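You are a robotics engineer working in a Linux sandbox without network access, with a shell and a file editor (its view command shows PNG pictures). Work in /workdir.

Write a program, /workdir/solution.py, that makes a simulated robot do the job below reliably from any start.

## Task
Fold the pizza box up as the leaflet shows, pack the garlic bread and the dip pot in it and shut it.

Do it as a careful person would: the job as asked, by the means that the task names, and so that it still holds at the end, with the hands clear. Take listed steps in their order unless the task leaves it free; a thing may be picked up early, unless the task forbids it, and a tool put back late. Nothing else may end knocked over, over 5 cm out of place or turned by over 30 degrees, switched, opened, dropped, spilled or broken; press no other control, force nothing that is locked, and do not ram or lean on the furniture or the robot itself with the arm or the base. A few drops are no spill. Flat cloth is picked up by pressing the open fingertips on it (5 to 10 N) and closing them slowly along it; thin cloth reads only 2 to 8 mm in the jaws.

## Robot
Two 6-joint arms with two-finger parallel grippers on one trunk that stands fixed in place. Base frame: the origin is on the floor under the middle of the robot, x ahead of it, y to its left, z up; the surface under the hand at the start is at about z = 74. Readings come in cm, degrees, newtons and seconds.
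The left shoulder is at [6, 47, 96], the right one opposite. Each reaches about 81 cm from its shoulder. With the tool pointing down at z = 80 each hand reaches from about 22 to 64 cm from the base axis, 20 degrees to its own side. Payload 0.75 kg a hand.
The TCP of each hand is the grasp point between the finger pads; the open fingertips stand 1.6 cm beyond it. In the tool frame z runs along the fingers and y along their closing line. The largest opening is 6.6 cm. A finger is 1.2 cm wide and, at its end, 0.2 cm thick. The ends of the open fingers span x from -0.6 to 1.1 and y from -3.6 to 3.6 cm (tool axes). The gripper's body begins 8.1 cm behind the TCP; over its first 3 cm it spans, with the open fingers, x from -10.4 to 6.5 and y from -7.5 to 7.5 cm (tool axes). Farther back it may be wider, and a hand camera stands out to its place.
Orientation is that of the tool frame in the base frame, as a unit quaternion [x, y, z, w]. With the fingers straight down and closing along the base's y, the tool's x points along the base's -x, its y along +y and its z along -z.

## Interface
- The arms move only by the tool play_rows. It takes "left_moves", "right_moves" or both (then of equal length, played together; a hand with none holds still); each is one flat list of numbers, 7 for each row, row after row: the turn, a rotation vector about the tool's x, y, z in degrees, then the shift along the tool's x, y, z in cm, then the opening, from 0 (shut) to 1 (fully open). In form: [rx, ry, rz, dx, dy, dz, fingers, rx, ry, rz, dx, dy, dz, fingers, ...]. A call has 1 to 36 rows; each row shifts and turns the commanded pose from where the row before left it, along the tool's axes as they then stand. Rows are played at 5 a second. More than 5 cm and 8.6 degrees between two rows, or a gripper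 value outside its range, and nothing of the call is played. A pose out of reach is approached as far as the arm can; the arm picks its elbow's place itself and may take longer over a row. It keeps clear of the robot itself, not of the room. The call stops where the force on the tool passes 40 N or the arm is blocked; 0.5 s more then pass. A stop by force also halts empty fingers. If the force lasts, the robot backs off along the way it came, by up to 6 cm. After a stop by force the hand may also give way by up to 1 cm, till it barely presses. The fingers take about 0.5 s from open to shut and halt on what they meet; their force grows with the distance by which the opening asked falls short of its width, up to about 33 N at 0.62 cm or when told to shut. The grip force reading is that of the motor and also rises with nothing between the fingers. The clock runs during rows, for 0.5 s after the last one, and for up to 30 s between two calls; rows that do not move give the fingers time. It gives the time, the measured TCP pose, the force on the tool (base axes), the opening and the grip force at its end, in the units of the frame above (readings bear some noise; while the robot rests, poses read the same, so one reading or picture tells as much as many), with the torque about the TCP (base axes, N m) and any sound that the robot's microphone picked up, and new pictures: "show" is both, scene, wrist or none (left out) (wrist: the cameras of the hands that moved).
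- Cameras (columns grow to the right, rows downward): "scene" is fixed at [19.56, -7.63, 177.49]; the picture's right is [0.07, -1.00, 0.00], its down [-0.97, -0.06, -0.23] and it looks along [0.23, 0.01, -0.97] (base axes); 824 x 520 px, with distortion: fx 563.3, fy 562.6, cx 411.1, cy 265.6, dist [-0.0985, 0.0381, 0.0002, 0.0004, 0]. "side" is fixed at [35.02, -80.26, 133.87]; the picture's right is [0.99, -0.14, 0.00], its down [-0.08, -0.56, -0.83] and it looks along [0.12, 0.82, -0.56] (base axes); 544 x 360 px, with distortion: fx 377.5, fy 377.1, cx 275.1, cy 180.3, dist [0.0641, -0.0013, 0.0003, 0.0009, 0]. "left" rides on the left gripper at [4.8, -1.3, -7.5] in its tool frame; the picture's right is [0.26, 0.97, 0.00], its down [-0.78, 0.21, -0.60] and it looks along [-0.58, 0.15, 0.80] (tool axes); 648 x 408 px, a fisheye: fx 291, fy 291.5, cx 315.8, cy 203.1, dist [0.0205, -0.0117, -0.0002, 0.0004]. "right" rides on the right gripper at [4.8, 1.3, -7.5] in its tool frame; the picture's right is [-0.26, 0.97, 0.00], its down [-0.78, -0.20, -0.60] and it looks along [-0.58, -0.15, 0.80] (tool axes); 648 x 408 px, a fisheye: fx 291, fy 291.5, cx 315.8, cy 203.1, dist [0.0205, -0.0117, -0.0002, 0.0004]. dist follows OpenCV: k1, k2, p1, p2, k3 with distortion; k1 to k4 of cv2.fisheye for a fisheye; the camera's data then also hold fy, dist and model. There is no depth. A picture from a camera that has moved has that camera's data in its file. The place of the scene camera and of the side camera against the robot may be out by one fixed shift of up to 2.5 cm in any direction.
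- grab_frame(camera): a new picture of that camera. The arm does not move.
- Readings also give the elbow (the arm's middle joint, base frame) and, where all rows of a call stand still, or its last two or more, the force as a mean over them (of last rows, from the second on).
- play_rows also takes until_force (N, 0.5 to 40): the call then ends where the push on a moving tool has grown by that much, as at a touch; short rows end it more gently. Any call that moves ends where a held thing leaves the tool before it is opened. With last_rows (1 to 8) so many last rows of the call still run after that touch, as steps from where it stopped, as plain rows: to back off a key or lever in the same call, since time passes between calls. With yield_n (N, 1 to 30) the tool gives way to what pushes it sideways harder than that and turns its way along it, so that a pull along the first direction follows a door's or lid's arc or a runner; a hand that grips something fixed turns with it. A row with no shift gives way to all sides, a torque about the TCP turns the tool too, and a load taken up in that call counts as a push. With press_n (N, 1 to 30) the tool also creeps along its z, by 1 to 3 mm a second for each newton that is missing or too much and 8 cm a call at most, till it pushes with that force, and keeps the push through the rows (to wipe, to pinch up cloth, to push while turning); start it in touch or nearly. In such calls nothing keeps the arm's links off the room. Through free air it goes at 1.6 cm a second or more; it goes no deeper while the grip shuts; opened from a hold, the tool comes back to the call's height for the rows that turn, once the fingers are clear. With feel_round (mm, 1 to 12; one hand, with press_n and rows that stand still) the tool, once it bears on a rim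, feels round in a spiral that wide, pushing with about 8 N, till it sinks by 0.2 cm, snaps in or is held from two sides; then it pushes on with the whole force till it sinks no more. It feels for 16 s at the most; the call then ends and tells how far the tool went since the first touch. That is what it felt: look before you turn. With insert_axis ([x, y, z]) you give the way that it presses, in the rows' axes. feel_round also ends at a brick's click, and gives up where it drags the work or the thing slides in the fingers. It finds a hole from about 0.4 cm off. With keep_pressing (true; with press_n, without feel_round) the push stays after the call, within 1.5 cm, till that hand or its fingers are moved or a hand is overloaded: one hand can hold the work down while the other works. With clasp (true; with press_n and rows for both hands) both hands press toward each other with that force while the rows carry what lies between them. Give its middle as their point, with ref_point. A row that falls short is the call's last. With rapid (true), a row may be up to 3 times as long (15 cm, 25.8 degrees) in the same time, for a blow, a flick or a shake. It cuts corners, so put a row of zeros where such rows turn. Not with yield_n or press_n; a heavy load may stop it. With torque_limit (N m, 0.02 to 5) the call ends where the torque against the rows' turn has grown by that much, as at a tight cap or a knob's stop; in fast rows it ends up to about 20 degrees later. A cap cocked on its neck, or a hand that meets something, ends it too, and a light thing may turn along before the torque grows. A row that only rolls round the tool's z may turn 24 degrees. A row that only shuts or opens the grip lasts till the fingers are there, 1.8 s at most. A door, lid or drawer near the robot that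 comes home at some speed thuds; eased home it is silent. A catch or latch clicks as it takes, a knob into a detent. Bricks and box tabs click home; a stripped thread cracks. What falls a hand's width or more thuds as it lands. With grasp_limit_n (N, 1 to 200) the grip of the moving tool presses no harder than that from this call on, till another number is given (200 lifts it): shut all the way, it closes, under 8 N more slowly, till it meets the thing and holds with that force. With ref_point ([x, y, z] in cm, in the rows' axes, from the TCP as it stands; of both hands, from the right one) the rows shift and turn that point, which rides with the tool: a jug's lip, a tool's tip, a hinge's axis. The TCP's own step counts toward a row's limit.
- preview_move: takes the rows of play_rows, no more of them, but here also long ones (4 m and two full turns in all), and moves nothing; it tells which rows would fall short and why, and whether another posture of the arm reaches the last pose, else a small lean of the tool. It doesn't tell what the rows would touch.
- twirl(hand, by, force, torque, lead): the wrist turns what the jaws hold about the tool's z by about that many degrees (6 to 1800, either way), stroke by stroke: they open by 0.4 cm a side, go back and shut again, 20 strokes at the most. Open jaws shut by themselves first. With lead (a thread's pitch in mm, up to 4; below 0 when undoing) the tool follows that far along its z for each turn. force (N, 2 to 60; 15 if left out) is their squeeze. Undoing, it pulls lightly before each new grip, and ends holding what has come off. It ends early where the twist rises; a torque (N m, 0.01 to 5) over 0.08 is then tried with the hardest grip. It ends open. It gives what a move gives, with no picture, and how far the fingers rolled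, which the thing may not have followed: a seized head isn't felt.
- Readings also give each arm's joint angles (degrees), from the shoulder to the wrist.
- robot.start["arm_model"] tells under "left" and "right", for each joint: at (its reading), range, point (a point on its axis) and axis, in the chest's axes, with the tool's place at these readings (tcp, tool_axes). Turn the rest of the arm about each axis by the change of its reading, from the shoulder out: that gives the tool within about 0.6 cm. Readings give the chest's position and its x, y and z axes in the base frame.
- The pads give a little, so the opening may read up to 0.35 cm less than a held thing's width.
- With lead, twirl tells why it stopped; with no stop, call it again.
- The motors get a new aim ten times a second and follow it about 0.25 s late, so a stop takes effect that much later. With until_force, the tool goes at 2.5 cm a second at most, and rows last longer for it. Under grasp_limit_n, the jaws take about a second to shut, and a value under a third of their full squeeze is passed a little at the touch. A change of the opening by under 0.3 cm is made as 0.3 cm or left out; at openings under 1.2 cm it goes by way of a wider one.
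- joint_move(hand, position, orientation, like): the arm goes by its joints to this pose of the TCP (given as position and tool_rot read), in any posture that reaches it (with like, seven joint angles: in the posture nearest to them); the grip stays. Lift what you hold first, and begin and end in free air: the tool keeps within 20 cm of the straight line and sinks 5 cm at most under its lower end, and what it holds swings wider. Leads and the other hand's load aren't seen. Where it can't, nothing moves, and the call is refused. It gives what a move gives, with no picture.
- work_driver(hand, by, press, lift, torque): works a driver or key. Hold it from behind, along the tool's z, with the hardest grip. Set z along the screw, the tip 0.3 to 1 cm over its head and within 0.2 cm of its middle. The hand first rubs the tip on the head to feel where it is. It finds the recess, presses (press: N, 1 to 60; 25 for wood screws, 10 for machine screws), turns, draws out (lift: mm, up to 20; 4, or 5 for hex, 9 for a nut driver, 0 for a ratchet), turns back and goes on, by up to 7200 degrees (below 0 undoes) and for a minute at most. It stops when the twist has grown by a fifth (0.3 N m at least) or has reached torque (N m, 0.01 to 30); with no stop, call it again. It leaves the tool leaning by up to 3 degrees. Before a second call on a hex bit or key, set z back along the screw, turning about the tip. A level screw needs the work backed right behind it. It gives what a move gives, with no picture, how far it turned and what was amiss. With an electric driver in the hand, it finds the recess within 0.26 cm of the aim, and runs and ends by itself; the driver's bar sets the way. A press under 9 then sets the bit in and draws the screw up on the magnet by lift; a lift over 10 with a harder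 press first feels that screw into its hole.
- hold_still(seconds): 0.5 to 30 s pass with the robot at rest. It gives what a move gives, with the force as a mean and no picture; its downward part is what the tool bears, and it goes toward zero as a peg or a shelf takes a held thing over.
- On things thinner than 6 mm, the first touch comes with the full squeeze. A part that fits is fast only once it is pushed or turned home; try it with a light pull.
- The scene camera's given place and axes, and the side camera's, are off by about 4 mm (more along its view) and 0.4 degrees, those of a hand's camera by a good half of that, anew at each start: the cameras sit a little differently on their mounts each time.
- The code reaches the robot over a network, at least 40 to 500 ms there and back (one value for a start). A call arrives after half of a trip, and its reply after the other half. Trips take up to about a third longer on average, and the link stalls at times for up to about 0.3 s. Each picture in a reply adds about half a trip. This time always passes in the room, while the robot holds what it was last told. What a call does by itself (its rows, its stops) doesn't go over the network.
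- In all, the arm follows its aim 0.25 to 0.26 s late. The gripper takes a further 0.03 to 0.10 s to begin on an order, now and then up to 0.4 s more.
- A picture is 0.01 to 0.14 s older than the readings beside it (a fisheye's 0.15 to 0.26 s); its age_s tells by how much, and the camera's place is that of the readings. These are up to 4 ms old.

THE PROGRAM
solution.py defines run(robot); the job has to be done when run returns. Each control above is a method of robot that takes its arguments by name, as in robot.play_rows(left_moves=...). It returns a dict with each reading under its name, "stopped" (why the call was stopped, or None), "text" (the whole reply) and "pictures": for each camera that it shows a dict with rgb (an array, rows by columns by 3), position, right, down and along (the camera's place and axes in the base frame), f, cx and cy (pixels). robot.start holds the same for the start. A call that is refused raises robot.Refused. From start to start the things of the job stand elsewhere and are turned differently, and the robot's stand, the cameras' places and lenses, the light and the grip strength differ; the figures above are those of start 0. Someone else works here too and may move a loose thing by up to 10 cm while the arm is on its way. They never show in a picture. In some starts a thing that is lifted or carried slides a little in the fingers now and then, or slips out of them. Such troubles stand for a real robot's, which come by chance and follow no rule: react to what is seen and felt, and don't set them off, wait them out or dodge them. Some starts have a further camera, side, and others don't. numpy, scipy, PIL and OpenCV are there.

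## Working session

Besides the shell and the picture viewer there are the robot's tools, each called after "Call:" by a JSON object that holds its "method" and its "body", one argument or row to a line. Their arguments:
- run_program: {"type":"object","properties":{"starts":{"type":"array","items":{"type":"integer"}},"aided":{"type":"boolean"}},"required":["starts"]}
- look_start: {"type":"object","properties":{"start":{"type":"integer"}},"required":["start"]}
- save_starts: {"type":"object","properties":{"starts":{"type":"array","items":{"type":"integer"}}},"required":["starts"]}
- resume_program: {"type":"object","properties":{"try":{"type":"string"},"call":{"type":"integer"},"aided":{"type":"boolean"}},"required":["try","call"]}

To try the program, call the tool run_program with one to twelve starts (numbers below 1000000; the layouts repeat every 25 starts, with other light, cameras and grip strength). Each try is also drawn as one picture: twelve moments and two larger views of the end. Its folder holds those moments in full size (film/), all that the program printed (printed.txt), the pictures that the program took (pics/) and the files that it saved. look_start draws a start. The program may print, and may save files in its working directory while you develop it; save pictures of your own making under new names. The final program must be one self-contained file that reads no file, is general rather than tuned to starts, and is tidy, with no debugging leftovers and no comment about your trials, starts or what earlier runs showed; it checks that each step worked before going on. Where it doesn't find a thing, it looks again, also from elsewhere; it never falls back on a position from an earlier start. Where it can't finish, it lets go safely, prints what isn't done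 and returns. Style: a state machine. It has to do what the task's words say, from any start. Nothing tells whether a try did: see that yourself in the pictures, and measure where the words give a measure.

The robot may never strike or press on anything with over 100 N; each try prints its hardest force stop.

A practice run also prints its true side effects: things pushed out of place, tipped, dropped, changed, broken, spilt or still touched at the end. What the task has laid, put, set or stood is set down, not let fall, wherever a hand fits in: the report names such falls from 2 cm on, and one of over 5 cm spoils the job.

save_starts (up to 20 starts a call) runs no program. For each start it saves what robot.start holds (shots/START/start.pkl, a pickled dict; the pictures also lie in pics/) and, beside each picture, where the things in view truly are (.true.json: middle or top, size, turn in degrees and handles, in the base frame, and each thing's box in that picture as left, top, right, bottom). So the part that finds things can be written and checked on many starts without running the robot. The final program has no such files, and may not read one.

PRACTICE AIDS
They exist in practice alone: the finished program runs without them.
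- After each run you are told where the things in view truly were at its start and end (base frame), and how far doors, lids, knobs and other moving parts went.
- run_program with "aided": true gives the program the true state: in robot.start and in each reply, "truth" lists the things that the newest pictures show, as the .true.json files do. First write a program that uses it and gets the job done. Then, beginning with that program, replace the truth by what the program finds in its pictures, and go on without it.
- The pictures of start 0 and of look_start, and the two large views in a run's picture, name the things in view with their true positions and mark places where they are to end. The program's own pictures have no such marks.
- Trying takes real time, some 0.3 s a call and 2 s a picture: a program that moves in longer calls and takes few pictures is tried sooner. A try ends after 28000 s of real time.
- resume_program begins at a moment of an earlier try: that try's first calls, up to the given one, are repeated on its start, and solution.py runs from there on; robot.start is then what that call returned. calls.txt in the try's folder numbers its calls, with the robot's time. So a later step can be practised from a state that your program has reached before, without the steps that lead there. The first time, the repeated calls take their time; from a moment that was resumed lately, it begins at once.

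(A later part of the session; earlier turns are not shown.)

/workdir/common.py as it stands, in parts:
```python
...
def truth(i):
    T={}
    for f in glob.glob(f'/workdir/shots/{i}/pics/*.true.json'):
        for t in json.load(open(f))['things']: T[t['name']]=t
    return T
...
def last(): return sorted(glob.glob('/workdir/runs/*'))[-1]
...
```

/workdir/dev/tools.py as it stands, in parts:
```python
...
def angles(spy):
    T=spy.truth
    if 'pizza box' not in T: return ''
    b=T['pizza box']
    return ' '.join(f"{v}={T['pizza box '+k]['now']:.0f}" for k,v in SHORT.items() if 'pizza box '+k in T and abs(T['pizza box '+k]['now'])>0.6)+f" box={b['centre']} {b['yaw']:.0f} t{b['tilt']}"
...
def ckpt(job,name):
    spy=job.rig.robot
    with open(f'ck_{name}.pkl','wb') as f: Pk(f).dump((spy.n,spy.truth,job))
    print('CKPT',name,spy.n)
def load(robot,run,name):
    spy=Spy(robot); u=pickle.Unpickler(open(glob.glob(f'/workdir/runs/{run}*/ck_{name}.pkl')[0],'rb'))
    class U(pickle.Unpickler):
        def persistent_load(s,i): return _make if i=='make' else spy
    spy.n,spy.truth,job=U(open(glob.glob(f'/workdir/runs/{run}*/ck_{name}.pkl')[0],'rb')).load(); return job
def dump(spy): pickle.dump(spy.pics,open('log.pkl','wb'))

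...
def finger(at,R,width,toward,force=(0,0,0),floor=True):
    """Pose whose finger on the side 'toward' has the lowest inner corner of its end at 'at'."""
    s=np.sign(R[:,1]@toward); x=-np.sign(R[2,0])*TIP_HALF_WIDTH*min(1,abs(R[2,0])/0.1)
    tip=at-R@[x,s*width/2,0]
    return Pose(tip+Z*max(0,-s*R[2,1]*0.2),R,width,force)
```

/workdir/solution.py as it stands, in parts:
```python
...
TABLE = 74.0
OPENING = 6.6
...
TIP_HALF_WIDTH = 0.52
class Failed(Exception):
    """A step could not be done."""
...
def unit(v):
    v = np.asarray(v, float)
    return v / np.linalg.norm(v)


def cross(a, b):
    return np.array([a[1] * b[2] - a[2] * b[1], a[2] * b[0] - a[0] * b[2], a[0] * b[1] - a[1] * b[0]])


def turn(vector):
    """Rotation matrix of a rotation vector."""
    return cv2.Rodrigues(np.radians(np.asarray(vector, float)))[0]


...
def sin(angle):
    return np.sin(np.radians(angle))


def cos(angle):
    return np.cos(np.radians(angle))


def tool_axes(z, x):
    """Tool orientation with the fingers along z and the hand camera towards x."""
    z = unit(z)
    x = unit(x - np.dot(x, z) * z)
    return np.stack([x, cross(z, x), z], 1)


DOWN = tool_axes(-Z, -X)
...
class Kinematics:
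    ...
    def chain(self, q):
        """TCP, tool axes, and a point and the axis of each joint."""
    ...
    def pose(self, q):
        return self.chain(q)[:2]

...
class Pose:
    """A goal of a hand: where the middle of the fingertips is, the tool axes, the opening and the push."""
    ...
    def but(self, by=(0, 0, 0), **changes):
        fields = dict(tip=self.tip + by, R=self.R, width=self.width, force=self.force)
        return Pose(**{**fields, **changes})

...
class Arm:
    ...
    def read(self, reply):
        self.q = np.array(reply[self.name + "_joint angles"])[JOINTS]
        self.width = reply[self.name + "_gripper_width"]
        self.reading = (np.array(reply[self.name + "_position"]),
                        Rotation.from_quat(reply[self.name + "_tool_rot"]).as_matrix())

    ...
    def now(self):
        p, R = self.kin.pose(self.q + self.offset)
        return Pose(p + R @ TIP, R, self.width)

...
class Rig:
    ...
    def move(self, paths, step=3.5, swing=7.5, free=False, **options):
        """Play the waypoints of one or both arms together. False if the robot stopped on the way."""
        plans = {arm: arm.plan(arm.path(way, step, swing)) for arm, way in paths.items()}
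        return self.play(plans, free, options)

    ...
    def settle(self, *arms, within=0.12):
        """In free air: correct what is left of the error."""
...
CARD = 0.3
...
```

Call:
{"method": "resume_program", "body": {
  "try": "018_start8",
  "call": 25,
  "aided": true
}}

```text
start 8: the program ran to its end; ended at 95 s after 30 calls; force stops 1, the hardest at 40 N; side effects: none; picture: runs/023_start8/film.png
truly, at the start (base frame, cm): pizza box middle [43.6, 6.7, 74.1], turned 178.0 degrees; garlic bread middle [45.6, 40.9, 75.2], turned -121.0 degrees; pizza box inside top [43.6, 6.5, 74.3], turned 178.0 degrees; dip pot middle [56.0, -35.7, 75.1], turned 123.0 degrees; pizza box right front ear middle [32.4, 19.3, 74.1], turned to -0.0 degrees (shut 90.0, open 0.0); pizza box front wall middle [44.0, 18.8, 74.1], turned to -0.0 degrees (shut 90.0, open 0.0); pizza box wall top middle [44.1, 21.6, 74.1], turned to -0.0 degrees (shut 90.0, open 0.0); pizza box inner wall middle [44.2, 24.3, 74.1], turned to 0.0 degrees (shut 90.0, open 0.0); pizza box right side middle [32.0, 7.1, 74.1], turned to 0.0 degrees (shut 90.0, open 0.0); pizza box right back ear middle [31.6, -5.0, 74.1], turned to 0.0 degrees (shut 90.0, open 0.0); pizza box left front ear middle [55.6, 18.5, 74.1], turned to -0.0 degrees (shut 90.0, open 0.0); pizza box right lid wing middle [32.2, -17.0, 74.1], turned to 0.0 degrees (shut 90.0, open 0.0); pizza box back wall middle [43.2, -5.4, 74.1], turned to -0.0 degrees (shut 90.0, open 0.0); pizza box lid middle [42.8, -17.0, 74.1], turned to 0.0 degrees (shut 90.0, open 0.0); pizza box left side middle [55.2, 6.3, 74.1], turned to 0.0 degrees (shut 90.0, open 0.0); pizza box left back ear middle [54.8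, -5.8, 74.1], turned to 0.0 degrees (shut 90.0, open 0.0)
truly, at the end (base frame, cm): pizza box middle [50.2, 2.3, 74.2], turned 175.0 degrees; garlic bread middle [45.6, 40.9, 75.2], turned -121.0 degrees; pizza box inside top [50.2, 2.1, 74.3], turned 175.0 degrees; dip pot middle [56.0, -35.8, 75.1], turned 125.0 degrees; pizza box right front ear middle [39.8, 15.3, 75.4], turned to 26.0 degrees (shut 90.0, open 0.0); pizza box right side middle [38.6, 3.4, 74.2], turned to 0.1 degrees (shut 90.0, open 0.0); pizza box back wall middle [49.0, -9.8, 74.2], turned to -0.2 degrees (shut 90.0, open 0.0); pizza box right back ear middle [37.5, -8.6, 74.2], turned to 1.2 degrees (shut 90.0, open 0.0); pizza box left side middle [61.7, 1.2, 74.2], turned to 0.0 degrees (shut 90.0, open 0.0); pizza box front wall middle [51.3, 14.4, 74.2], turned to 0.6 degrees (shut 90.0, open 0.0); pizza box wall top middle [51.6, 17.1, 74.2], turned to -0.3 degrees (shut 90.0, open 0.0); pizza box left back ear middle [60.6, -10.8, 74.2], turned to 0.9 degrees (shut 90.0, open 0.0); pizza box inner wall middle [51.8, 19.9, 74.2], turned to -0.2 degrees (shut 90.0, open 0.0); pizza box lid middle [47.9, -21.3, 74.1], turned to 0.1 degrees (shut 90.0, open 0.0); pizza box left front ear middle [62.9, 13.4, 74.2], turned to 0.9 degrees (shut 90.0, open 0.0); pizza box right lid wing middle [37.3, -20.7, 74.2], turned to 0.0 degrees (shut 90.0, open 0.0)
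truly, parts that move: pizza box right front ear turns from 90 (shut) to 0 (open) degrees: -0 at the start, -0 to 55.4 on the way, 26 at the end; pizza box front wall turns from 90 (shut) to 0 (open) degrees: -0 at the start, -0.1 to 0.6 on the way, 0.6 at the end; pizza box wall top turns from 90 (shut) to 0 (open) degrees: -0 at the start, -0.3 to -0 on the way, -0.3 at the end; pizza box inner wall turns from 90 (shut) to 0 (open) degrees: 0 at the start, -0.2 to 0 on the way, -0.2 at the end; pizza box right side turns from 90 (shut) to 0 (open) degrees: 0 at the start, 0 to 12.9 on the way, 0.1 at the end; pizza box right back ear turns from 90 (shut) to 0 (open) degrees: 0 at the start, 0 to 8.3 on the way, 1.2 at the end; pizza box left front ear turns from 90 (shut) to 0 (open) degrees: -0 at the start, -0 to 0.9 on the way, 0.9 at the end; pizza box right lid wing turns from 90 (shut) to 0 (open) degrees: 0 at the start, 0 to 0 on the way, 0 at the end
ear [-0.02 -0.71 -0.2 ] [ 5. -9. -7.] Rfe=33 box=[45.1, 7.1, 74.1] 179 t0
rel [ 0.08 -0.03 -0.11] [-13.  11.  -7.] Rfe=11 box=[45.1, 7.1, 74.1] 179 t0
CKPT ear 35
under [ 0.14 -0.12 -0.17] [ 11. -10.   7.] Rfe=11 box=[45.2, 7.1, 74.1] 179 t0
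-12 [-0.02 -0.04 -0.21] [  6. -12.   6.] Rfe=25 box=[45.5, 6.7, 74.1] 178 t0
-10 [-0.03 -0.91 -0.37] [ 11. -24.  13.] Rs=2 Rfe=33 box=[45.5, 6.7, 74.1] 178 t0
-8 [-0.13 -1.26 -0.31] [ 14. -31.  18.] Rs=3 Rfe=55 box=[45.8, 6.2, 74.1] 180 t0
   TEXT 40 stops so far: 1, the hardest at 40 N
   TEXT 40 stopped in row 4 (left hand): the force on the tool passed its limit at 40 N (the readings are from after the stop); the commanded pose is now the measured one
stopped: stopped in row 4 (left hand): the force on the tool passed its limit at 40 N (the readings are from after the stop); the commanded pose is now the measured one
-5 [0. 0. 0.] [-3. 13. -0.] Rs=4 Rfe=46 box=[46.3, 5.6, 74.2] -178 t0
CKPT under 40
arc30 [ 0.18 -0.65 -0.22] [  6.  -7. -15.] Rs=10 Rfe=32 Lbe=4 Rbe=3 bw=4 box=[46.8, 4.7, 74.9] -173 t4
  -10 [-0.04 -0.52  0.46] [0. 0. 5.] Rs=9 Rfe=28 Lbe=4 Rbe=4 bw=4 box=[46.8, 4.7, 74.9] -173 t4
arc60 [ 0.49 -0.68 -0.32] [  8.  -7. -14.] Rs=11 Rfe=27 Lbe=8 Rbe=7 bw=8 box=[47.6, 4.4, 75.5] -176 t8
  -10 [-0.01 -0.76  0.06] [-1.  2.  2.] Rs=10 Rfe=27 Lbe=8 Rbe=7 bw=8 box=[47.5, 4.4, 75.5] -176 t8
arc90 [ 0.34 -1.03 -0.33] [ 17. -23.   3.] Rs=13 Rfe=27 Lbe=9 Rbe=8 bw=9 box=[48.8, 3.5, 75.7] 179 t9
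  -10 [-0.04 -0.89 -0.24] [ -7.   7. -10.] Rs=12 Rfe=27 Lbe=9 Rbe=8 bw=9 box=[48.7, 3.6, 75.7] -180 t9
  free [-0.23 -0.4   0.62] [-0.  1.  5.] Rs=5 Rfe=26 Lbe=6 Rbe=5 bw=6 lid=1 box=[47.4, 4.5, 75.5] -174 t7
arc130 [-0.04 -1.04  0.12] [ 13. -17.   5.] Rs=12 Rfe=27 Lbe=8 Rbe=7 bw=8 box=[50.6, 1.9, 75.5] 173 t8
  -10 [-0.37 -0.92 -0.21] [-11.  11. -14.] Rs=11 Rfe=27 Lbe=8 Rbe=7 bw=8 box=[50.5, 1.9, 75.5] 173 t8
  free [-0.19 -0.18  0.76] [-2.  3.  5.] Lfe=1 Rfe=26 Lbe=1 Rbe=1 box=[50.2, 2.3, 74.2] 175 t0
arc150 [-0.21 -0.36  0.65] [  9. -10.   6.] Lfe=1 Rfe=26 Lbe=1 Rbe=1 box=[50.2, 2.3, 74.2] 175 t0
  -10 [-0.07 -0.22  0.67] [-10.  12.  -9.] Lfe=1 Rfe=26 Lbe=1 Rbe=1 box=[50.2, 2.3, 74.2] 175 t0
arc170 [-0.25 -0.19  0.77] [  8. -10.   5.] Lfe=1 Rfe=26 Lbe=1 Rbe=1 box=[50.2, 2.3, 74.2] 175 t0
  -10 [-0.23 -0.1   0.53] [-10.  11.  -9.] Lfe=1 Rfe=26 Lbe=1 Rbe=1 box=[50.2, 2.3, 74.2] 175 t0
  free [-0.21 -0.06  0.72] [-9. 13. -9.] Lfe=1 Rfe=26 Lbe=1 Rbe=1 box=[50.2, 2.3, 74.2] 175 t0
```

```bash
cd /workdir && cat > dev/e6.py <<'EOF'
def run(robot):
    job=load(robot,'018','in'); rig=job.rig; spy=rig.robot; F,L=rig.arms['left'],rig.arms['right']
    def frame():
        b=spy.truth['pizza box']; return np.r_[job.place[:2]+np.array(b['centre'][:2])-job.t0[:2],TABLE],turn(Z*b['yaw'])
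    o,B=frame(); U,V=B[:,0],B[:,1]; W=lambda u,v,w:o+B@[u,v,w]; N=-V
    R=tool_axes(-Z-0.12*N,-X); P=lambda r,w,f=0,wd=6.6:finger(W(1,-r,w),R,6.6,N,-f*Z).but(width=wd)
    def st(tag): print(tag,(F.now().tip-F.goal.tip)@B,np.round(spy.last['left_contact_force']@B),[spy.truth['pizza box '+k]['now'] for k in('front wall','wall top','inner wall')],spy.truth['pizza box']['tilt'])
    rig.move({F:[P(20.7,6),P(20.7,0.6)]},free=True); rig.settle(F)
    rig.move({F:[P(20.7,0.0),P(20.7,0,3),P(19.1,0,2)]},step=.4); st('push')
    for h in (0.3,0.6,1,1.5,2,2.5,3,4,5,6,7,8):
        rig.move({F:[P(9.65+np.sqrt(10.3**2-h*h*1.1)-0.9,h)]},step=.5); st(h)
        if h>.9 and spy.truth['pizza box front wall']['now']<1: break
    rig.move({F:[P(22,F.goal.tip[2]-74)]},step=1); st('rel')
    dump(spy)
EOF
cat src/[a-c]_*.py dev/tools.py dev/e4.py dev/e6.py > solution.py
```

```text
(no output)
```

Call:
{"method": "resume_program", "body": {
  "try": "018_start8",
  "call": 25,
  "aided": true
}}

```text
start 8: the program ran to its end; ended at 59 s after 18 calls; force stops 0; side effects: pizza box is still touched; picture: runs/024_start8/film.png
truly, at the start (base frame, cm): pizza box middle [43.6, 6.7, 74.1], turned 178.0 degrees; garlic bread middle [45.6, 40.9, 75.2], turned -121.0 degrees; pizza box inside top [43.6, 6.5, 74.3], turned 178.0 degrees; dip pot middle [56.0, -35.7, 75.1], turned 123.0 degrees; pizza box right front ear middle [32.4, 19.3, 74.1], turned to -0.0 degrees (shut 90.0, open 0.0); pizza box front wall middle [44.0, 18.8, 74.1], turned to -0.0 degrees (shut 90.0, open 0.0); pizza box wall top middle [44.1, 21.6, 74.1], turned to -0.0 degrees (shut 90.0, open 0.0); pizza box inner wall middle [44.2, 24.3, 74.1], turned to 0.0 degrees (shut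 90.0, open 0.0); pizza box right side middle [32.0, 7.1, 74.1], turned to 0.0 degrees (shut 90.0, open 0.0); pizza box right back ear middle [31.6, -5.0, 74.1], turned to 0.0 degrees (shut 90.0, open 0.0); pizza box left front ear middle [55.6, 18.5, 74.1], turned to -0.0 degrees (shut 90.0, open 0.0); pizza box right lid wing middle [32.2, -17.0, 74.1], turned to 0.0 degrees (shut 90.0, open 0.0); pizza box back wall middle [43.2, -5.4, 74.1], turned to -0.0 degrees (shut 90.0, open 0.0); pizza box lid middle [42.8, -17.0, 74.1], turned to 0.0 degrees (shut 90.0, open 0.0); pizza box left side middle [55.2, 6.3, 74.1], turned to 0.0 degrees (shut 90.0, open 0.0); pizza box left back ear middle [54.8, -5.8, 74.1], turned to 0.0 degrees (shut 90.0, open 0.0)
truly, at the end (base frame, cm): pizza box middle [45.2, 7.0, 74.1], turned 179.0 degrees; garlic bread middle [45.6, 40.9, 75.2], turned -121.0 degrees; pizza box inside top [45.2, 6.8, 74.3], turned 179.0 degrees; dip pot middle [56.0, -35.7, 75.1], turned 123.0 degrees; pizza box back wall middle [44.9, -5.1, 74.1], turned to 0.0 degrees (shut 90.0, open 0.0); pizza box inner wall middle [45.7, 24.5, 75.8], turned to -0.8 degrees (shut 90.0, open 0.0); pizza box wall top middle [45.6, 21.8, 75.3], turned to -1.1 degrees (shut 90.0, open 0.0); pizza box front wall middle [45.5, 19.1, 74.7], turned to 12.8 degrees (shut 90.0, open 0.0); pizza box left back ear middle [56.5, -5.4, 74.2], turned to 0.0 degrees (shut 90.0, open 0.0); pizza box left side middle [56.8, 6.7, 74.2], turned to 0.0 degrees (shut 90.0, open 0.0); pizza box right back ear middle [33.3, -4.8, 74.2], turned to 0.0 degrees (shut 90.0, open 0.0); pizza box right side middle [33.6, 7.3, 74.2], turned to 0.0 degrees (shut 90.0, open 0.0); pizza box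 right front ear middle [33.9, 19.5, 74.2], turned to 0.0 degrees (shut 90.0, open 0.0); pizza box lid middle [44.6, -16.7, 74.2], turned to -0.0 degrees (shut 90.0, open 0.0); pizza box left front ear middle [57.1, 18.9, 74.2], turned to 0.0 degrees (shut 90.0, open 0.0); pizza box left lid wing middle [55.2, -17.3, 74.2], turned to 0.0 degrees (shut 90.0, open 0.0)
truly, parts that move: pizza box right front ear turns from 90 (shut) to 0 (open) degrees: -0 at the start, -0 to -0 on the way, 0 at the end; pizza box front wall turns from 90 (shut) to 0 (open) degrees: -0 at the start, -0 to 38.8 on the way, 12.8 at the end; pizza box wall top turns from 90 (shut) to 0 (open) degrees: -0 at the start, -1.1 to 14.7 on the way, -1.1 at the end; pizza box inner wall turns from 90 (shut) to 0 (open) degrees: 0 at the start, -0.8 to 13.5 on the way, -0.8 at the end; pizza box right side turns from 90 (shut) to 0 (open) degrees: 0 at the start, 0 to 0.1 on the way, 0 at the end; pizza box right back ear turns from 90 (shut) to 0 (open) degrees: 0 at the start, 0 to 0 on the way, 0 at the end; pizza box left front ear turns from 90 (shut) to 0 (open) degrees: -0 at the start, -0 to -0 on the way, 0 at the end; pizza box right lid wing turns from 90 (shut) to 0 (open) degrees: 0 at the start, 0 to 0 on the way, 0 at the end
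push [-0.1  -1.09 -0.07] [ 15. -15.  10.] [0.2, -0.0, -0.0] 0
0.3 [-0.07 -0.78 -0.24] [ 6. -8. -8.] [0.5, 0.0, 0.0] 0
0.6 [-0.07 -0.8  -0.35] [  2.  -5. -11.] [1.7, 0.0, 0.0] 0
1 [-0.05 -0.83 -0.44] [ -3.  -4. -11.] [2.8, 0.9, 0.5] 0
1.5 [-0.06 -0.8  -0.48] [  2.  -7. -11.] [4.2, 2.0, 1.6] 0
2 [-0.08 -0.89 -0.47] [  3.  -7. -10.] [5.8, 3.4, 2.8] 0
2.5 [-0.06 -0.89 -0.5 ] [  2.  -7. -11.] [7.4, 4.8, 4.2] 0
3 [-0.12 -0.92 -0.53] [  3.  -7. -10.] [8.7, 6.3, 5.5] 0
4 [-0.15 -0.95 -0.5 ] [  4.  -7. -10.] [11.8, 9.2, 8.2] 0
5 [-0.15 -0.86 -0.37] [ 5. -9. -8.] [16.1, 12.5, 11.3] 0
6 [-0.12 -0.86 -0.22] [ 3. -8. -8.] [23.3, 12.6, 11.4] 0
7 [-0.15 -0.74  0.02] [ 2. -6. -7.] [31.7, 13.0, 11.8] 0
8 [-0.18 -0.73  0.03] [ 19. -16.   5.] [38.8, 14.7, 13.5] 0
rel [ 0.32 -0.1  -0.05] [-17.   9.  -4.] [12.8, -1.1, -0.8] 0
```

```bash
cd /workdir && python3 - <<'EOF'
s=open('dev/e6.py').read()
a=s.index("    for h in (0.3"); 
s=s[:a]+'''    rig.move({F:[P(9.65+np.sqrt(10.3**2-h*h*1.1)-0.9,h) for h in (0.3,0.6,1,1.5,2,2.5,3,4,5,6,7,8)]},step=.7); st('up')
    R=tool_axes(-Z-0.9*N,-X)
    rig.move({F:[F.goal.but(7*N),P(21.5,0.7)]},step=2); st('rel'); ckpt(job,'front')
    A=lambda a,r=4.2:P(9.65+r*cos(a)+.2*sin(a),.15+r*sin(a)-.15*cos(a))
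    rig.move({F:[P(17,0.7)]},step=1); st('in')
    last=20
    for a in (45,70,90,110):
        rig.move({F:[A(x) for x in np.arange(last,a+1,5)]},step=1); st(f'arc{a}')
        rig.move({F:[A(a+8),A(a)]},step=1); st('  back')
        last=a
    rig.move({F:[A(x) for x in np.arange(110,30,-5)]},step=1); st('  free')
    print(angles(spy))
    dump(spy)
'''
open('dev/e6.py','w').write(s)
EOF
cat src/[a-c]_*.py dev/tools.py dev/e4.py dev/e6.py > solution.py
```

```text
(no output)
```

Call:
{"method": "resume_program", "body": {
  "try": "018_start8",
  "call": 25,
  "aided": true
}}

```text
start 8: the program ran to its end; ended at 68 s after 17 calls; force stops 0; side effects: pizza box is still touched; picture: runs/025_start8/film.png
truly, at the start (base frame, cm): pizza box middle [43.6, 6.7, 74.1], turned 178.0 degrees; garlic bread middle [45.6, 40.9, 75.2], turned -121.0 degrees; pizza box inside top [43.6, 6.5, 74.3], turned 178.0 degrees; dip pot middle [56.0, -35.7, 75.1], turned 123.0 degrees; pizza box right front ear middle [32.4, 19.3, 74.1], turned to -0.0 degrees (shut 90.0, open 0.0); pizza box front wall middle [44.0, 18.8, 74.1], turned to -0.0 degrees (shut 90.0, open 0.0); pizza box wall top middle [44.1, 21.6, 74.1], turned to -0.0 degrees (shut 90.0, open 0.0); pizza box inner wall middle [44.2, 24.3, 74.1], turned to 0.0 degrees (shut 90.0, open 0.0); pizza box right side middle [32.0, 7.1, 74.1], turned to 0.0 degrees (shut 90.0, open 0.0); pizza box right back ear middle [31.6, -5.0, 74.1], turned to 0.0 degrees (shut 90.0, open 0.0); pizza box left front ear middle [55.6, 18.5, 74.1], turned to -0.0 degrees (shut 90.0, open 0.0); pizza box right lid wing middle [32.2, -17.0, 74.1], turned to 0.0 degrees (shut 90.0, open 0.0); pizza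 box back wall middle [43.2, -5.4, 74.1], turned to -0.0 degrees (shut 90.0, open 0.0); pizza box lid middle [42.8, -17.0, 74.1], turned to 0.0 degrees (shut 90.0, open 0.0); pizza box left side middle [55.2, 6.3, 74.1], turned to 0.0 degrees (shut 90.0, open 0.0); pizza box left back ear middle [54.8, -5.8, 74.1], turned to 0.0 degrees (shut 90.0, open 0.0)
truly, at the end (base frame, cm): pizza box middle [45.2, 7.0, 74.1], turned 179.0 degrees; garlic bread middle [45.6, 40.9, 75.2], turned -121.0 degrees; pizza box inside top [45.2, 6.8, 74.3], turned 179.0 degrees; dip pot middle [56.0, -35.7, 75.1], turned 123.0 degrees; pizza box wall top middle [45.5, 19.9, 78.3], turned to 4.5 degrees (shut 90.0, open 0.0); pizza box inner wall middle [45.5, 21.4, 80.6], turned to 1.4 degrees (shut 90.0, open 0.0); pizza box front wall middle [45.4, 18.2, 76.1], turned to 51.7 degrees (shut 90.0, open 0.0); pizza box back wall middle [44.9, -5.1, 74.1], turned to 0.0 degrees (shut 90.0, open 0.0); pizza box right front ear middle [33.9, 19.5, 74.2], turned to 0.0 degrees (shut 90.0, open 0.0); pizza box left back ear middle [56.5, -5.3, 74.2], turned to 0.0 degrees (shut 90.0, open 0.0); pizza box left side middle [56.8, 6.7, 74.2], turned to 0.0 degrees (shut 90.0, open 0.0); pizza box right back ear middle [33.3, -4.8, 74.2], turned to 0.0 degrees (shut 90.0, open 0.0); pizza box left front ear middle [57.1, 19.0, 74.2], turned to 0.0 degrees (shut 90.0, open 0.0); pizza box right side middle [33.6, 7.3, 74.2], turned to 0.0 degrees (shut 90.0, open 0.0); pizza box lid middle [44.6, -16.7, 74.1], turned to -0.0 degrees (shut 90.0, open 0.0); pizza box left lid wing middle [55.2, -17.3, 74.2], turned to 0.0 degrees (shut 90.0, open 0.0)
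truly, parts that move: pizza box right front ear turns from 90 (shut) to 0 (open) degrees: -0 at the start, -0 to -0 on the way, 0 at the end; pizza box front wall turns from 90 (shut) to 0 (open) degrees: -0 at the start, -0 to 102.4 on the way, 51.7 at the end; pizza box wall top turns from 90 (shut) to 0 (open) degrees: -0 at the start, -0 to 17.5 on the way, 4.5 at the end; pizza box inner wall turns from 90 (shut) to 0 (open) degrees: 0 at the start, -0.7 to 14 on the way, 1.4 at the end; pizza box right side turns from 90 (shut) to 0 (open) degrees: 0 at the start, 0 to 0.1 on the way, 0 at the end; pizza box right back ear turns from 90 (shut) to 0 (open) degrees: 0 at the start, 0 to 0 on the way, 0 at the end; pizza box left front ear turns from 90 (shut) to 0 (open) degrees: -0 at the start, -0 to -0 on the way, 0 at the end; pizza box right lid wing turns from 90 (shut) to 0 (open) degrees: 0 at the start, 0 to 0 on the way, 0 at the end
push [-0.18 -1.    0.02] [ 17. -16.  12.] [0.2, -0.0, -0.0] 0
up [-0.25 -0.66  0.16] [ 18. -15.   4.] [38.9, 17.5, 14.0] 0
rel [ 0.16 -0.14 -0.04] [-4.  2.  4.] [12.9, 2.1, -0.7] 0
CKPT front 32
in [ 0.1  -0.22  0.14] [12. -5.  7.] [15.3, 2.9, -0.3] 0
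arc45 [ 0.09 -0.36 -0.59] [  0.  -3. -13.] [37.4, 5.7, 1.4] 0
  back [ 0.09 -0.29 -0.41] [-4.  2.  1.] [39.0, 5.4, 1.4] 0
arc70 [ 0.09 -0.53 -0.46] [ 1. -6. -9.] [57.9, 4.5, 1.4] 0
  back [ 0.12 -0.34 -0.38] [-13.   2. -10.] [61.6, 4.5, 1.4] 0
arc90 [-0.01 -0.45 -0.3 ] [ 14. -11.   6.] [80.0, 4.5, 1.4] 0
  back [ 0.04 -0.34 -0.32] [-14.   5.  -8.] [81.1, 4.5, 1.4] 0
arc110 [-0.05 -0.3  -0.1 ] [ 12. -10.   6.] [102.4, 4.5, 1.4] 0
  back [ 0.06 -0.47 -0.25] [-14.   6.  -9.] [100.2, 4.5, 1.4] 0
  free [-0.04 -0.17 -0.12] [-0.  2.  5.] [51.7, 4.5, 1.4] 0
fw=52 wt=4 iw=1 box=[45.2, 7.0, 74.1] 179 t0
```

```bash
cd /workdir && cat > dev/e6.py <<'EOF'
def run(robot):
    job=load(robot,'018','in'); rig=job.rig; spy=rig.robot; F,L=rig.arms['left'],rig.arms['right']
    def frame():
        b=spy.truth['pizza box']; return np.r_[job.place[:2]+np.array(b['centre'][:2])-job.t0[:2],TABLE],turn(Z*b['yaw'])
    o,B=frame(); U,V=B[:,0],B[:,1]; W=lambda u,v,w:o+B@[u,v,w]; N=U
    hold=finger(W(4.3,3,CARD),L.goal.R,6.6,U)
    rig.move({L:[L.goal.but(Z,force=0*Z),hold.but(Z),hold,hold.but(force=-18*Z)]},step=.7); print(angles(spy))
    o,B=frame(); U,V=B[:,0],B[:,1]
    R=tool_axes(-Z-0.12*N+0.15*V,-V); P=lambda r,w,f=0,wd=6.6:finger(W(r,-1,w),R,6.6,N,-f*Z).but(width=wd)
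    def st(tag): print(tag,(F.now().tip-F.goal.tip)@B,np.round(spy.last['left_contact_force']@B),spy.truth['pizza box right side']['now'],angles(spy))
    rig.move({F:[P(14.7,6),P(14.7,0.6)]},free=True); rig.settle(F)
    rig.move({F:[P(14.7,0.0),P(14.7,0,2),P(13.3,0,1)]},step=.4); st('push')
    for a in (3,6,9,12,16,20,25,30,40,50,60):
        rig.move({F:[P(9.17+4.87*cos(a)-0.75,4.87*sin(a))]},step=.4); st(a)
        if a>8 and spy.truth['pizza box right side']['now']<1: break
    rig.move({F:[P(16,F.goal.tip[2]-74)]},step=1); st('rel')
    dump(spy)
EOF
cat src/[a-c]_*.py dev/tools.py dev/e4.py dev/e6.py > solution.py
```

```text
(no output)
```

Call:
{"method": "resume_program", "body": {
  "try": "018_start8",
  "call": 25,
  "aided": true
}}

```text
start 8: the program ran to its end; ended at 53 s after 13 calls; force stops 0; side effects: pizza box is still touched; picture: runs/026_start8/film.png
truly, at the start (base frame, cm): pizza box middle [43.6, 6.7, 74.1], turned 178.0 degrees; garlic bread middle [45.6, 40.9, 75.2], turned -121.0 degrees; pizza box inside top [43.6, 6.5, 74.3], turned 178.0 degrees; dip pot middle [56.0, -35.7, 75.1], turned 123.0 degrees; pizza box right front ear middle [32.4, 19.3, 74.1], turned to -0.0 degrees (shut 90.0, open 0.0); pizza box front wall middle [44.0, 18.8, 74.1], turned to -0.0 degrees (shut 90.0, open 0.0); pizza box wall top middle [44.1, 21.6, 74.1], turned to -0.0 degrees (shut 90.0, open 0.0); pizza box inner wall middle [44.2, 24.3, 74.1], turned to 0.0 degrees (shut 90.0, open 0.0); pizza box right side middle [32.0, 7.1, 74.1], turned to 0.0 degrees (shut 90.0, open 0.0); pizza box right back ear middle [31.6, -5.0, 74.1], turned to 0.0 degrees (shut 90.0, open 0.0); pizza box left front ear middle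 [55.6, 18.5, 74.1], turned to -0.0 degrees (shut 90.0, open 0.0); pizza box right lid wing middle [32.2, -17.0, 74.1], turned to 0.0 degrees (shut 90.0, open 0.0); pizza box back wall middle [43.2, -5.4, 74.1], turned to -0.0 degrees (shut 90.0, open 0.0); pizza box lid middle [42.8, -17.0, 74.1], turned to 0.0 degrees (shut 90.0, open 0.0); pizza box left side middle [55.2, 6.3, 74.1], turned to 0.0 degrees (shut 90.0, open 0.0); pizza box left back ear middle [54.8, -5.8, 74.1], turned to 0.0 degrees (shut 90.0, open 0.0)
truly, at the end (base frame, cm): pizza box middle [45.2, 7.2, 74.1], turned 179.0 degrees; garlic bread middle [45.6, 40.9, 75.2], turned -121.0 degrees; pizza box inside top [45.2, 7.0, 74.3], turned 179.0 degrees; dip pot middle [56.0, -35.7, 75.1], turned 123.0 degrees; pizza box right side middle [33.6, 7.5, 74.2], turned to 0.3 degrees (shut 90.0, open 0.0); pizza box back wall middle [44.9, -4.9, 74.1], turned to 0.0 degrees (shut 90.0, open 0.0); pizza box right front ear middle [33.9, 19.7, 74.2], turned to 0.0 degrees (shut 90.0, open 0.0); pizza box left side middle [56.8, 6.9, 74.2], turned to 0.0 degrees (shut 90.0, open 0.0); pizza box right back ear middle [33.3, -4.6, 74.2], turned to 0.0 degrees (shut 90.0, open 0.0); pizza box left back ear middle [56.5, -5.2, 74.2], turned to 0.0 degrees (shut 90.0, open 0.0); pizza box front wall middle [45.5, 19.3, 74.2], turned to 0.1 degrees (shut 90.0, open 0.0); pizza box wall top middle [45.6, 22.1, 74.2], turned to -0.0 degrees (shut 90.0, open 0.0); pizza box left front ear middle [57.1, 19.1, 74.2], turned to 0.0 degrees (shut 90.0, open 0.0); pizza box lid middle [44.6, -16.5, 74.1], turned to -0.0 degrees (shut 90.0, open 0.0); pizza box inner wall middle [45.6, 24.8, 74.2], turned to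 -0.0 degrees (shut 90.0, open 0.0); pizza box right lid wing middle [34.0, -16.6, 74.2], turned to 0.0 degrees (shut 90.0, open 0.0)
truly, parts that move: pizza box right front ear turns from 90 (shut) to 0 (open) degrees: -0 at the start, -0 to -0 on the way, 0 at the end; pizza box front wall turns from 90 (shut) to 0 (open) degrees: -0 at the start, -0 to 0.2 on the way, 0.1 at the end; pizza box wall top turns from 90 (shut) to 0 (open) degrees: -0 at the start, -0 to -0 on the way, -0 at the end; pizza box inner wall turns from 90 (shut) to 0 (open) degrees: 0 at the start, 0 to 0 on the way, -0 at the end; pizza box right side turns from 90 (shut) to 0 (open) degrees: 0 at the start, 0 to 7.5 on the way, 0.3 at the end; pizza box right back ear turns from 90 (shut) to 0 (open) degrees: 0 at the start, 0 to 0 on the way, 0 at the end; pizza box left front ear turns from 90 (shut) to 0 (open) degrees: -0 at the start, -0 to -0 on the way, 0 at the end; pizza box right lid wing turns from 90 (shut) to 0 (open) degrees: 0 at the start, 0 to 0 on the way, 0 at the end
 box=[45.2, 7.2, 74.1] 179 t0
push [0.76 0.08 0.02] [ 17. -14.   7.] 0.0  box=[45.2, 7.2, 74.1] 179 t0
3 [ 0.8   0.05 -0.24] [  4.   3. -10.] 0.2  box=[45.2, 7.2, 74.1] 179 t0
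6 [ 0.82  0.05 -0.42] [  1.   7. -11.] 1.4 Rs=1 box=[45.2, 7.2, 74.1] 179 t0
9 [ 0.85  0.05 -0.51] [  4.   3. -13.] 3.3 Rs=3 box=[45.2, 7.2, 74.1] 179 t0
12 [ 0.86  0.11 -0.56] [  6.  -0. -12.] 4.7 Rs=5 box=[45.2, 7.2, 74.1] 179 t0
16 [ 0.96  0.08 -0.66] [  6.   2. -13.] 7.5 Rs=8 box=[45.2, 7.2, 74.1] 179 t0
20 [-0.07 -0.13 -0.06] [ 2. -2. -9.] 0.3  box=[45.2, 7.2, 74.1] 179 t0
rel [-0.05 -0.23 -0.25] [-11.  14.  -6.] 0.3  box=[45.2, 7.2, 74.1] 179 t0
```

```bash
cd /workdir && python3 - <<'EOF'
s=open('dev/e6.py').read()
s=s.replace("P(13.3,0,1)]","P(13.3,0,1),P(12.6,0,1)]").replace("-0.75,4.87*sin(a)","-1.45*min(1,(75-a)/50),4.87*sin(a)").replace("(3,6,9,12,16,20,25,30,40,50,60)","(4,8,12,16,20,25,30,40,50,60)").replace("a>8","a>12").replace("-0.12*N","-0.15*N")
open('dev/e6.py','w').write(s)
EOF
cat src/[a-c]_*.py dev/tools.py dev/e4.py dev/e6.py > solution.py
```

```text
(no output)
```

Call:
{"method": "resume_program", "body": {
  "try": "018_start8",
  "call": 25,
  "aided": true
}}

```text
start 8: the program ran to its end; ended at 57 s after 16 calls; force stops 0; side effects: pizza box is still touched; picture: runs/027_start8/film.png
truly, at the start (base frame, cm): pizza box middle [43.6, 6.7, 74.1], turned 178.0 degrees; garlic bread middle [45.6, 40.9, 75.2], turned -121.0 degrees; pizza box inside top [43.6, 6.5, 74.3], turned 178.0 degrees; dip pot middle [56.0, -35.7, 75.1], turned 123.0 degrees; pizza box right front ear middle [32.4, 19.3, 74.1], turned to -0.0 degrees (shut 90.0, open 0.0); pizza box front wall middle [44.0, 18.8, 74.1], turned to -0.0 degrees (shut 90.0, open 0.0); pizza box wall top middle [44.1, 21.6, 74.1], turned to -0.0 degrees (shut 90.0, open 0.0); pizza box inner wall middle [44.2, 24.3, 74.1], turned to 0.0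 degrees (shut 90.0, open 0.0); pizza box right side middle [32.0, 7.1, 74.1], turned to 0.0 degrees (shut 90.0, open 0.0); pizza box right back ear middle [31.6, -5.0, 74.1], turned to 0.0 degrees (shut 90.0, open 0.0); pizza box left front ear middle [55.6, 18.5, 74.1], turned to -0.0 degrees (shut 90.0, open 0.0); pizza box right lid wing middle [32.2, -17.0, 74.1], turned to 0.0 degrees (shut 90.0, open 0.0); pizza box back wall middle [43.2, -5.4, 74.1], turned to -0.0 degrees (shut 90.0, open 0.0); pizza box lid middle [42.8, -17.0, 74.1], turned to 0.0 degrees (shut 90.0, open 0.0); pizza box left side middle [55.2, 6.3, 74.1], turned to 0.0 degrees (shut 90.0, open 0.0); pizza box left back ear middle [54.8, -5.8, 74.1], turned to 0.0 degrees (shut 90.0, open 0.0)
truly, at the end (base frame, cm): pizza box middle [45.3, 7.2, 74.1], turned 178.0 degrees; garlic bread middle [45.6, 40.9, 75.2], turned -121.0 degrees; pizza box inside top [45.3, 7.0, 74.3], turned 178.0 degrees; dip pot middle [56.0, -35.7, 75.1], turned 123.0 degrees; pizza box right side middle [33.8, 7.5, 74.8], turned to 15.3 degrees (shut 90.0, open 0.0); pizza box back wall middle [45.0, -5.0, 74.1], turned to 0.0 degrees (shut 90.0, open 0.0); pizza box left side middle [56.9, 6.8, 74.2], turned to 0.0 degrees (shut 90.0, open 0.0); pizza box right front ear middle [34.2, 19.8, 74.8], turned to 0.0 degrees (shut 90.0, open 0.0); pizza box right back ear middle [33.5, -4.6, 74.8], turned to 0.0 degrees (shut 90.0, open 0.0); pizza box left back ear middle [56.6, -5.2, 74.2], turned to 0.0 degrees (shut 90.0, open 0.0); pizza box front wall middle [45.7, 19.3, 74.2], turned to 0.1 degrees (shut 90.0, open 0.0); pizza box wall top middle [45.8, 22.1, 74.2], turned to -0.0 degrees (shut 90.0,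 open 0.0); pizza box left front ear middle [57.3, 19.1, 74.2], turned to 0.0 degrees (shut 90.0, open 0.0); pizza box lid middle [44.6, -16.5, 74.1], turned to -0.0 degrees (shut 90.0, open 0.0); pizza box inner wall middle [45.8, 24.8, 74.2], turned to -0.0 degrees (shut 90.0, open 0.0); pizza box right lid wing middle [34.0, -16.6, 74.2], turned to 0.0 degrees (shut 90.0, open 0.0)
truly, parts that move: pizza box right front ear turns from 90 (shut) to 0 (open) degrees: -0 at the start, -0 to -0 on the way, 0 at the end; pizza box front wall turns from 90 (shut) to 0 (open) degrees: -0 at the start, -0 to 0.2 on the way, 0.1 at the end; pizza box wall top turns from 90 (shut) to 0 (open) degrees: -0 at the start, -0 to -0 on the way, -0 at the end; pizza box inner wall turns from 90 (shut) to 0 (open) degrees: 0 at the start, 0 to 0 on the way, -0 at the end; pizza box right side turns from 90 (shut) to 0 (open) degrees: 0 at the start, 0 to 37.4 on the way, 15.3 at the end; pizza box right back ear turns from 90 (shut) to 0 (open) degrees: 0 at the start, 0 to 0 on the way, 0 at the end; pizza box left front ear turns from 90 (shut) to 0 (open) degrees: -0 at the start, -0 to -0 on the way, 0 at the end; pizza box right lid wing turns from 90 (shut) to 0 (open) degrees: 0 at the start, 0 to 0 on the way, 0 at the end
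 box=[45.2, 7.2, 74.1] 179 t0
push [1.44 0.32 0.02] [ 25. -20.  13.] -0.0  box=[45.2, 7.2, 74.1] 179 t0
4 [ 1.47  0.32 -0.24] [ 18. -10.  -6.] 1.5 Rs=2 box=[45.2, 7.2, 74.1] 179 t0
8 [ 1.44  0.31 -0.47] [17. -7. -9.] 3.0 Rs=3 box=[45.2, 7.2, 74.1] 179 t0
12 [ 1.54  0.29 -0.74] [  9.   5. -12.] 3.5 Rs=4 box=[45.2, 7.2, 74.1] 179 t0
16 [ 1.55  0.28 -0.79] [ 12.  -1. -13.] 6.5 Rs=6 box=[45.2, 7.2, 74.1] 178 t0
20 [ 1.61  0.23 -0.97] [ 12.  -0. -13.] 8.7 Rs=9 box=[45.2, 7.2, 74.1] 178 t0
25 [ 1.77  0.26 -1.14] [ 14.  -2. -13.] 11.8 Rs=12 box=[45.3, 7.2, 74.1] 178 t0
30 [ 1.71  0.3  -1.29] [ 14.  -2. -14.] 14.0 Rs=14 box=[45.3, 7.2, 74.1] 178 t0
40 [ 1.58  0.24 -1.13] [ 14.  -2. -12.] 24.8 Rs=25 box=[45.3, 7.2, 74.1] 178 t0
50 [ 1.33  0.24 -0.78] [13. -4. -9.] 37.4 Rs=37 box=[45.3, 7.2, 74.1] 178 t0
60 [ 0.04 -0.07 -0.15] [ 0.  0. -8.] 15.3 Rs=15 box=[45.3, 7.2, 74.1] 178 t0
rel [-0.09 -0.01 -0.13] [-11.  15.  -6.] 15.3 Rs=15 box=[45.3, 7.2, 74.1] 178 t0
```

```bash
cd /workdir
cat > dev/f1.py <<'EOF'
class Frame:
    def __init__(s,o,U,V): s.o,s.U,s.V=np.asarray(o,float),U,V; s.B=np.stack([U,V,Z],1)
    def at(s,u,v,w=0): return s.o+s.B@[u,v,w]
    def local(s,p): return (p-s.o)@s.B
def tan(a): return np.tan(np.radians(a))
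def tframe(job):
    T=job.rig.robot.truth; b=T['pizza box']; c=np.array(b['centre'][:2]); yaw=b['yaw']
    V=turn(Z*yaw)[:,1]
    if 'pizza box lid' in T:
        d=unit(np.r_[np.array(T['pizza box lid']['centre'][:2])-c,0])
        if d@V>0.9997: V=d
    U=cross(V,Z); U=U*np.sign(U[0])
    return Frame(np.r_[c+job.place[:2]-job.t0[:2],TABLE],U,V)
def info(arm):
    p,R,pts,ax=arm.kin.chain(arm.q); return f"d{np.linalg.norm(p-20*R[:,2]-pts[1]):.0f} p{arm.q[4]:.0f}"
class Dev:
    def __init__(s,job):
        s.job=job; s.rig=job.rig; s.spy=job.rig.robot; s.look()
        s.B=s.rig.arms['left' if s.f.V[1]>0 else 'right']; s.A=s.rig.arms['right' if s.f.V[1]>0 else 'left']
    def look(s): s.f=tframe(s.job)
    def st(s,tag,a): print(tag,(a.now().tip-a.goal.tip)@s.f.B,'|F|%.0f'%np.linalg.norm(s.spy.last[a.name+'_contact_force']),info(a),angles(s.spy))
    def own(s,arm): return s.f.V if arm is s.B else -s.f.V
    def go(s,arm,*poses,**k):
        if not s.rig.move({arm:list(poses)},**k): raise Failed('stopped')
    def travel(s,arm,pose,height=8):
        g=arm.goal; top=TABLE+height
        s.go(arm,g.but(Z*max(0,top-g.tip[2]),force=0*Z),pose.but(Z*max(0,top-pose.tip[2])),pose,free=True)
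    def hold(s,arm,u,v,lean=35,force=18,height=8):
        own=s.own(arm); R=tool_axes(-Z-tan(lean)*own,own)
        p=Pose(s.f.at(u,v,CARD+TIP_HALF_WIDTH*sin(lean)),R,OPENING)
        s.travel(arm,p.but(0.8*Z),height); s.go(arm,p,p.but(force=-force*Z),step=.4)
    def drag(s,arm,v,centre,V):
        s.hold(arm,0,v,30,6); f=s.f; g=arm.goal
        a=np.degrees(np.arctan2(cross(f.V,V)[2],f.V@V)); S=turn(Z*a)
        end=g.but(tip=np.r_[centre,TABLE]+S@(g.tip-f.o),R=S@g.R)
        end=end.but(force=g.force+2.5*unit(end.tip-g.tip))
        s.go(arm,end,end.but(force=0*Z),end.but(1.5*Z,force=0*Z),step=1.2,swing=3); s.look()
    def lift(s,arm,hinge,N,L,own,push=11,lean=12,upto=38,pull=5):
        R=tool_axes(-Z-0.15*N-tan(lean)*own,own)
        if lean: R=turn(6*np.sign(cross(own,N)[2])*Z)@R
        P=lambda r,w,f=0*Z:finger(hinge+r*N+w*Z,R,OPENING,N,f)
        s.travel(arm,P(L+.8,.6)); s.rig.settle(arm)
        s.go(arm,P(L+.8,0),P(L+.8,0,-1.5*Z),P(L,0,-Z),P(L,0,-Z-push*.5*N),P(L,0,-Z-push*N),step=.4); s.st('push',arm)
        def arc(a):
            rad=cos(a)*N+sin(a)*Z; return P(L*cos(a),L*sin(a),-push*rad*min(1,1.3-a/50)+pull*min(1,a/14)*(cos(a)*Z-sin(a)*N))
        s.go(arm,*[arc(a) for a in np.arange(2,upto+1,3)],step=.6); s.st('lifted',arm)
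        s.go(arm,P(L+1.2,L*sin(upto)),step=1)
    def fold(s,arm,hinge,N,L,own,lean=30,upto=168):
        R=tool_axes(-Z-0.17*N-tan(lean)*own,own); r=L-1.2
        def arc(a):
            t=cos(a)*Z-sin(a)*N
            if a<=90: return finger(hinge+(L*cos(a)+.15-.17*min(1.2,L*sin(a)-.3))*N+max(.3,L*sin(a)-1.2)*Z,R,OPENING,N,4*t*min(1,a/35)-1.5*N*cos(a))
            return finger(hinge+r*(cos(a)*N+sin(a)*Z)+.15*Z-.15*t,R,OPENING,N,4.5*t)
        s.travel(arm,finger(hinge+(L+1.2)*N+.4*Z,R,OPENING,N),3); s.rig.settle(arm,within=.2)
        s.go(arm,*[arc(a) for a in np.arange(15,91,7.5)],step=1); s.st('at90',arm)
        s.go(arm,*[arc(a) for a in np.linspace(98,upto,9)],step=1); s.st('flat',arm)
        s.go(arm,*[arc(a).but(force=0*Z) for a in np.linspace(upto-10,95,7)],arc(90).but(1.5*N+.5*Z,force=0*Z),step=1.2); s.st('free',arm)
def run(robot):
    job=load(robot,'012','cal'); d=Dev(job); A,B=d.A,d.B
    d.go(A,Pose([32,-32,92],DOWN,6.6),free=True)
    d.drag(B,12,[38.5,-10],Y); d.st('dragged',B)
    d.hold(B,0,2); d.look(); d.st('held',B); ckpt(job,'held')
    for sd in (1,-1):
        d.look(); d.lift(A,d.f.at(sd*9.17,-2.5),sd*d.f.U,4.87,-d.f.V); d.st('rel',A)
        d.look(); d.fold(A,d.f.at(sd*9.17,-6),sd*d.f.U,4.87,-d.f.V); ckpt(job,f'side{sd}')
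    dump(d.spy)
EOF
cat > mk.sh <<'EOF'
#!/bin/bash
cd /workdir; cat src/[a-c]_*.py dev/tools.py dev/e4.py "$@" > solution.py; python3 -m py_compile solution.py
EOF
chmod +x mk.sh; ./mk.sh dev/f1.py
```

```text
(no output)
```

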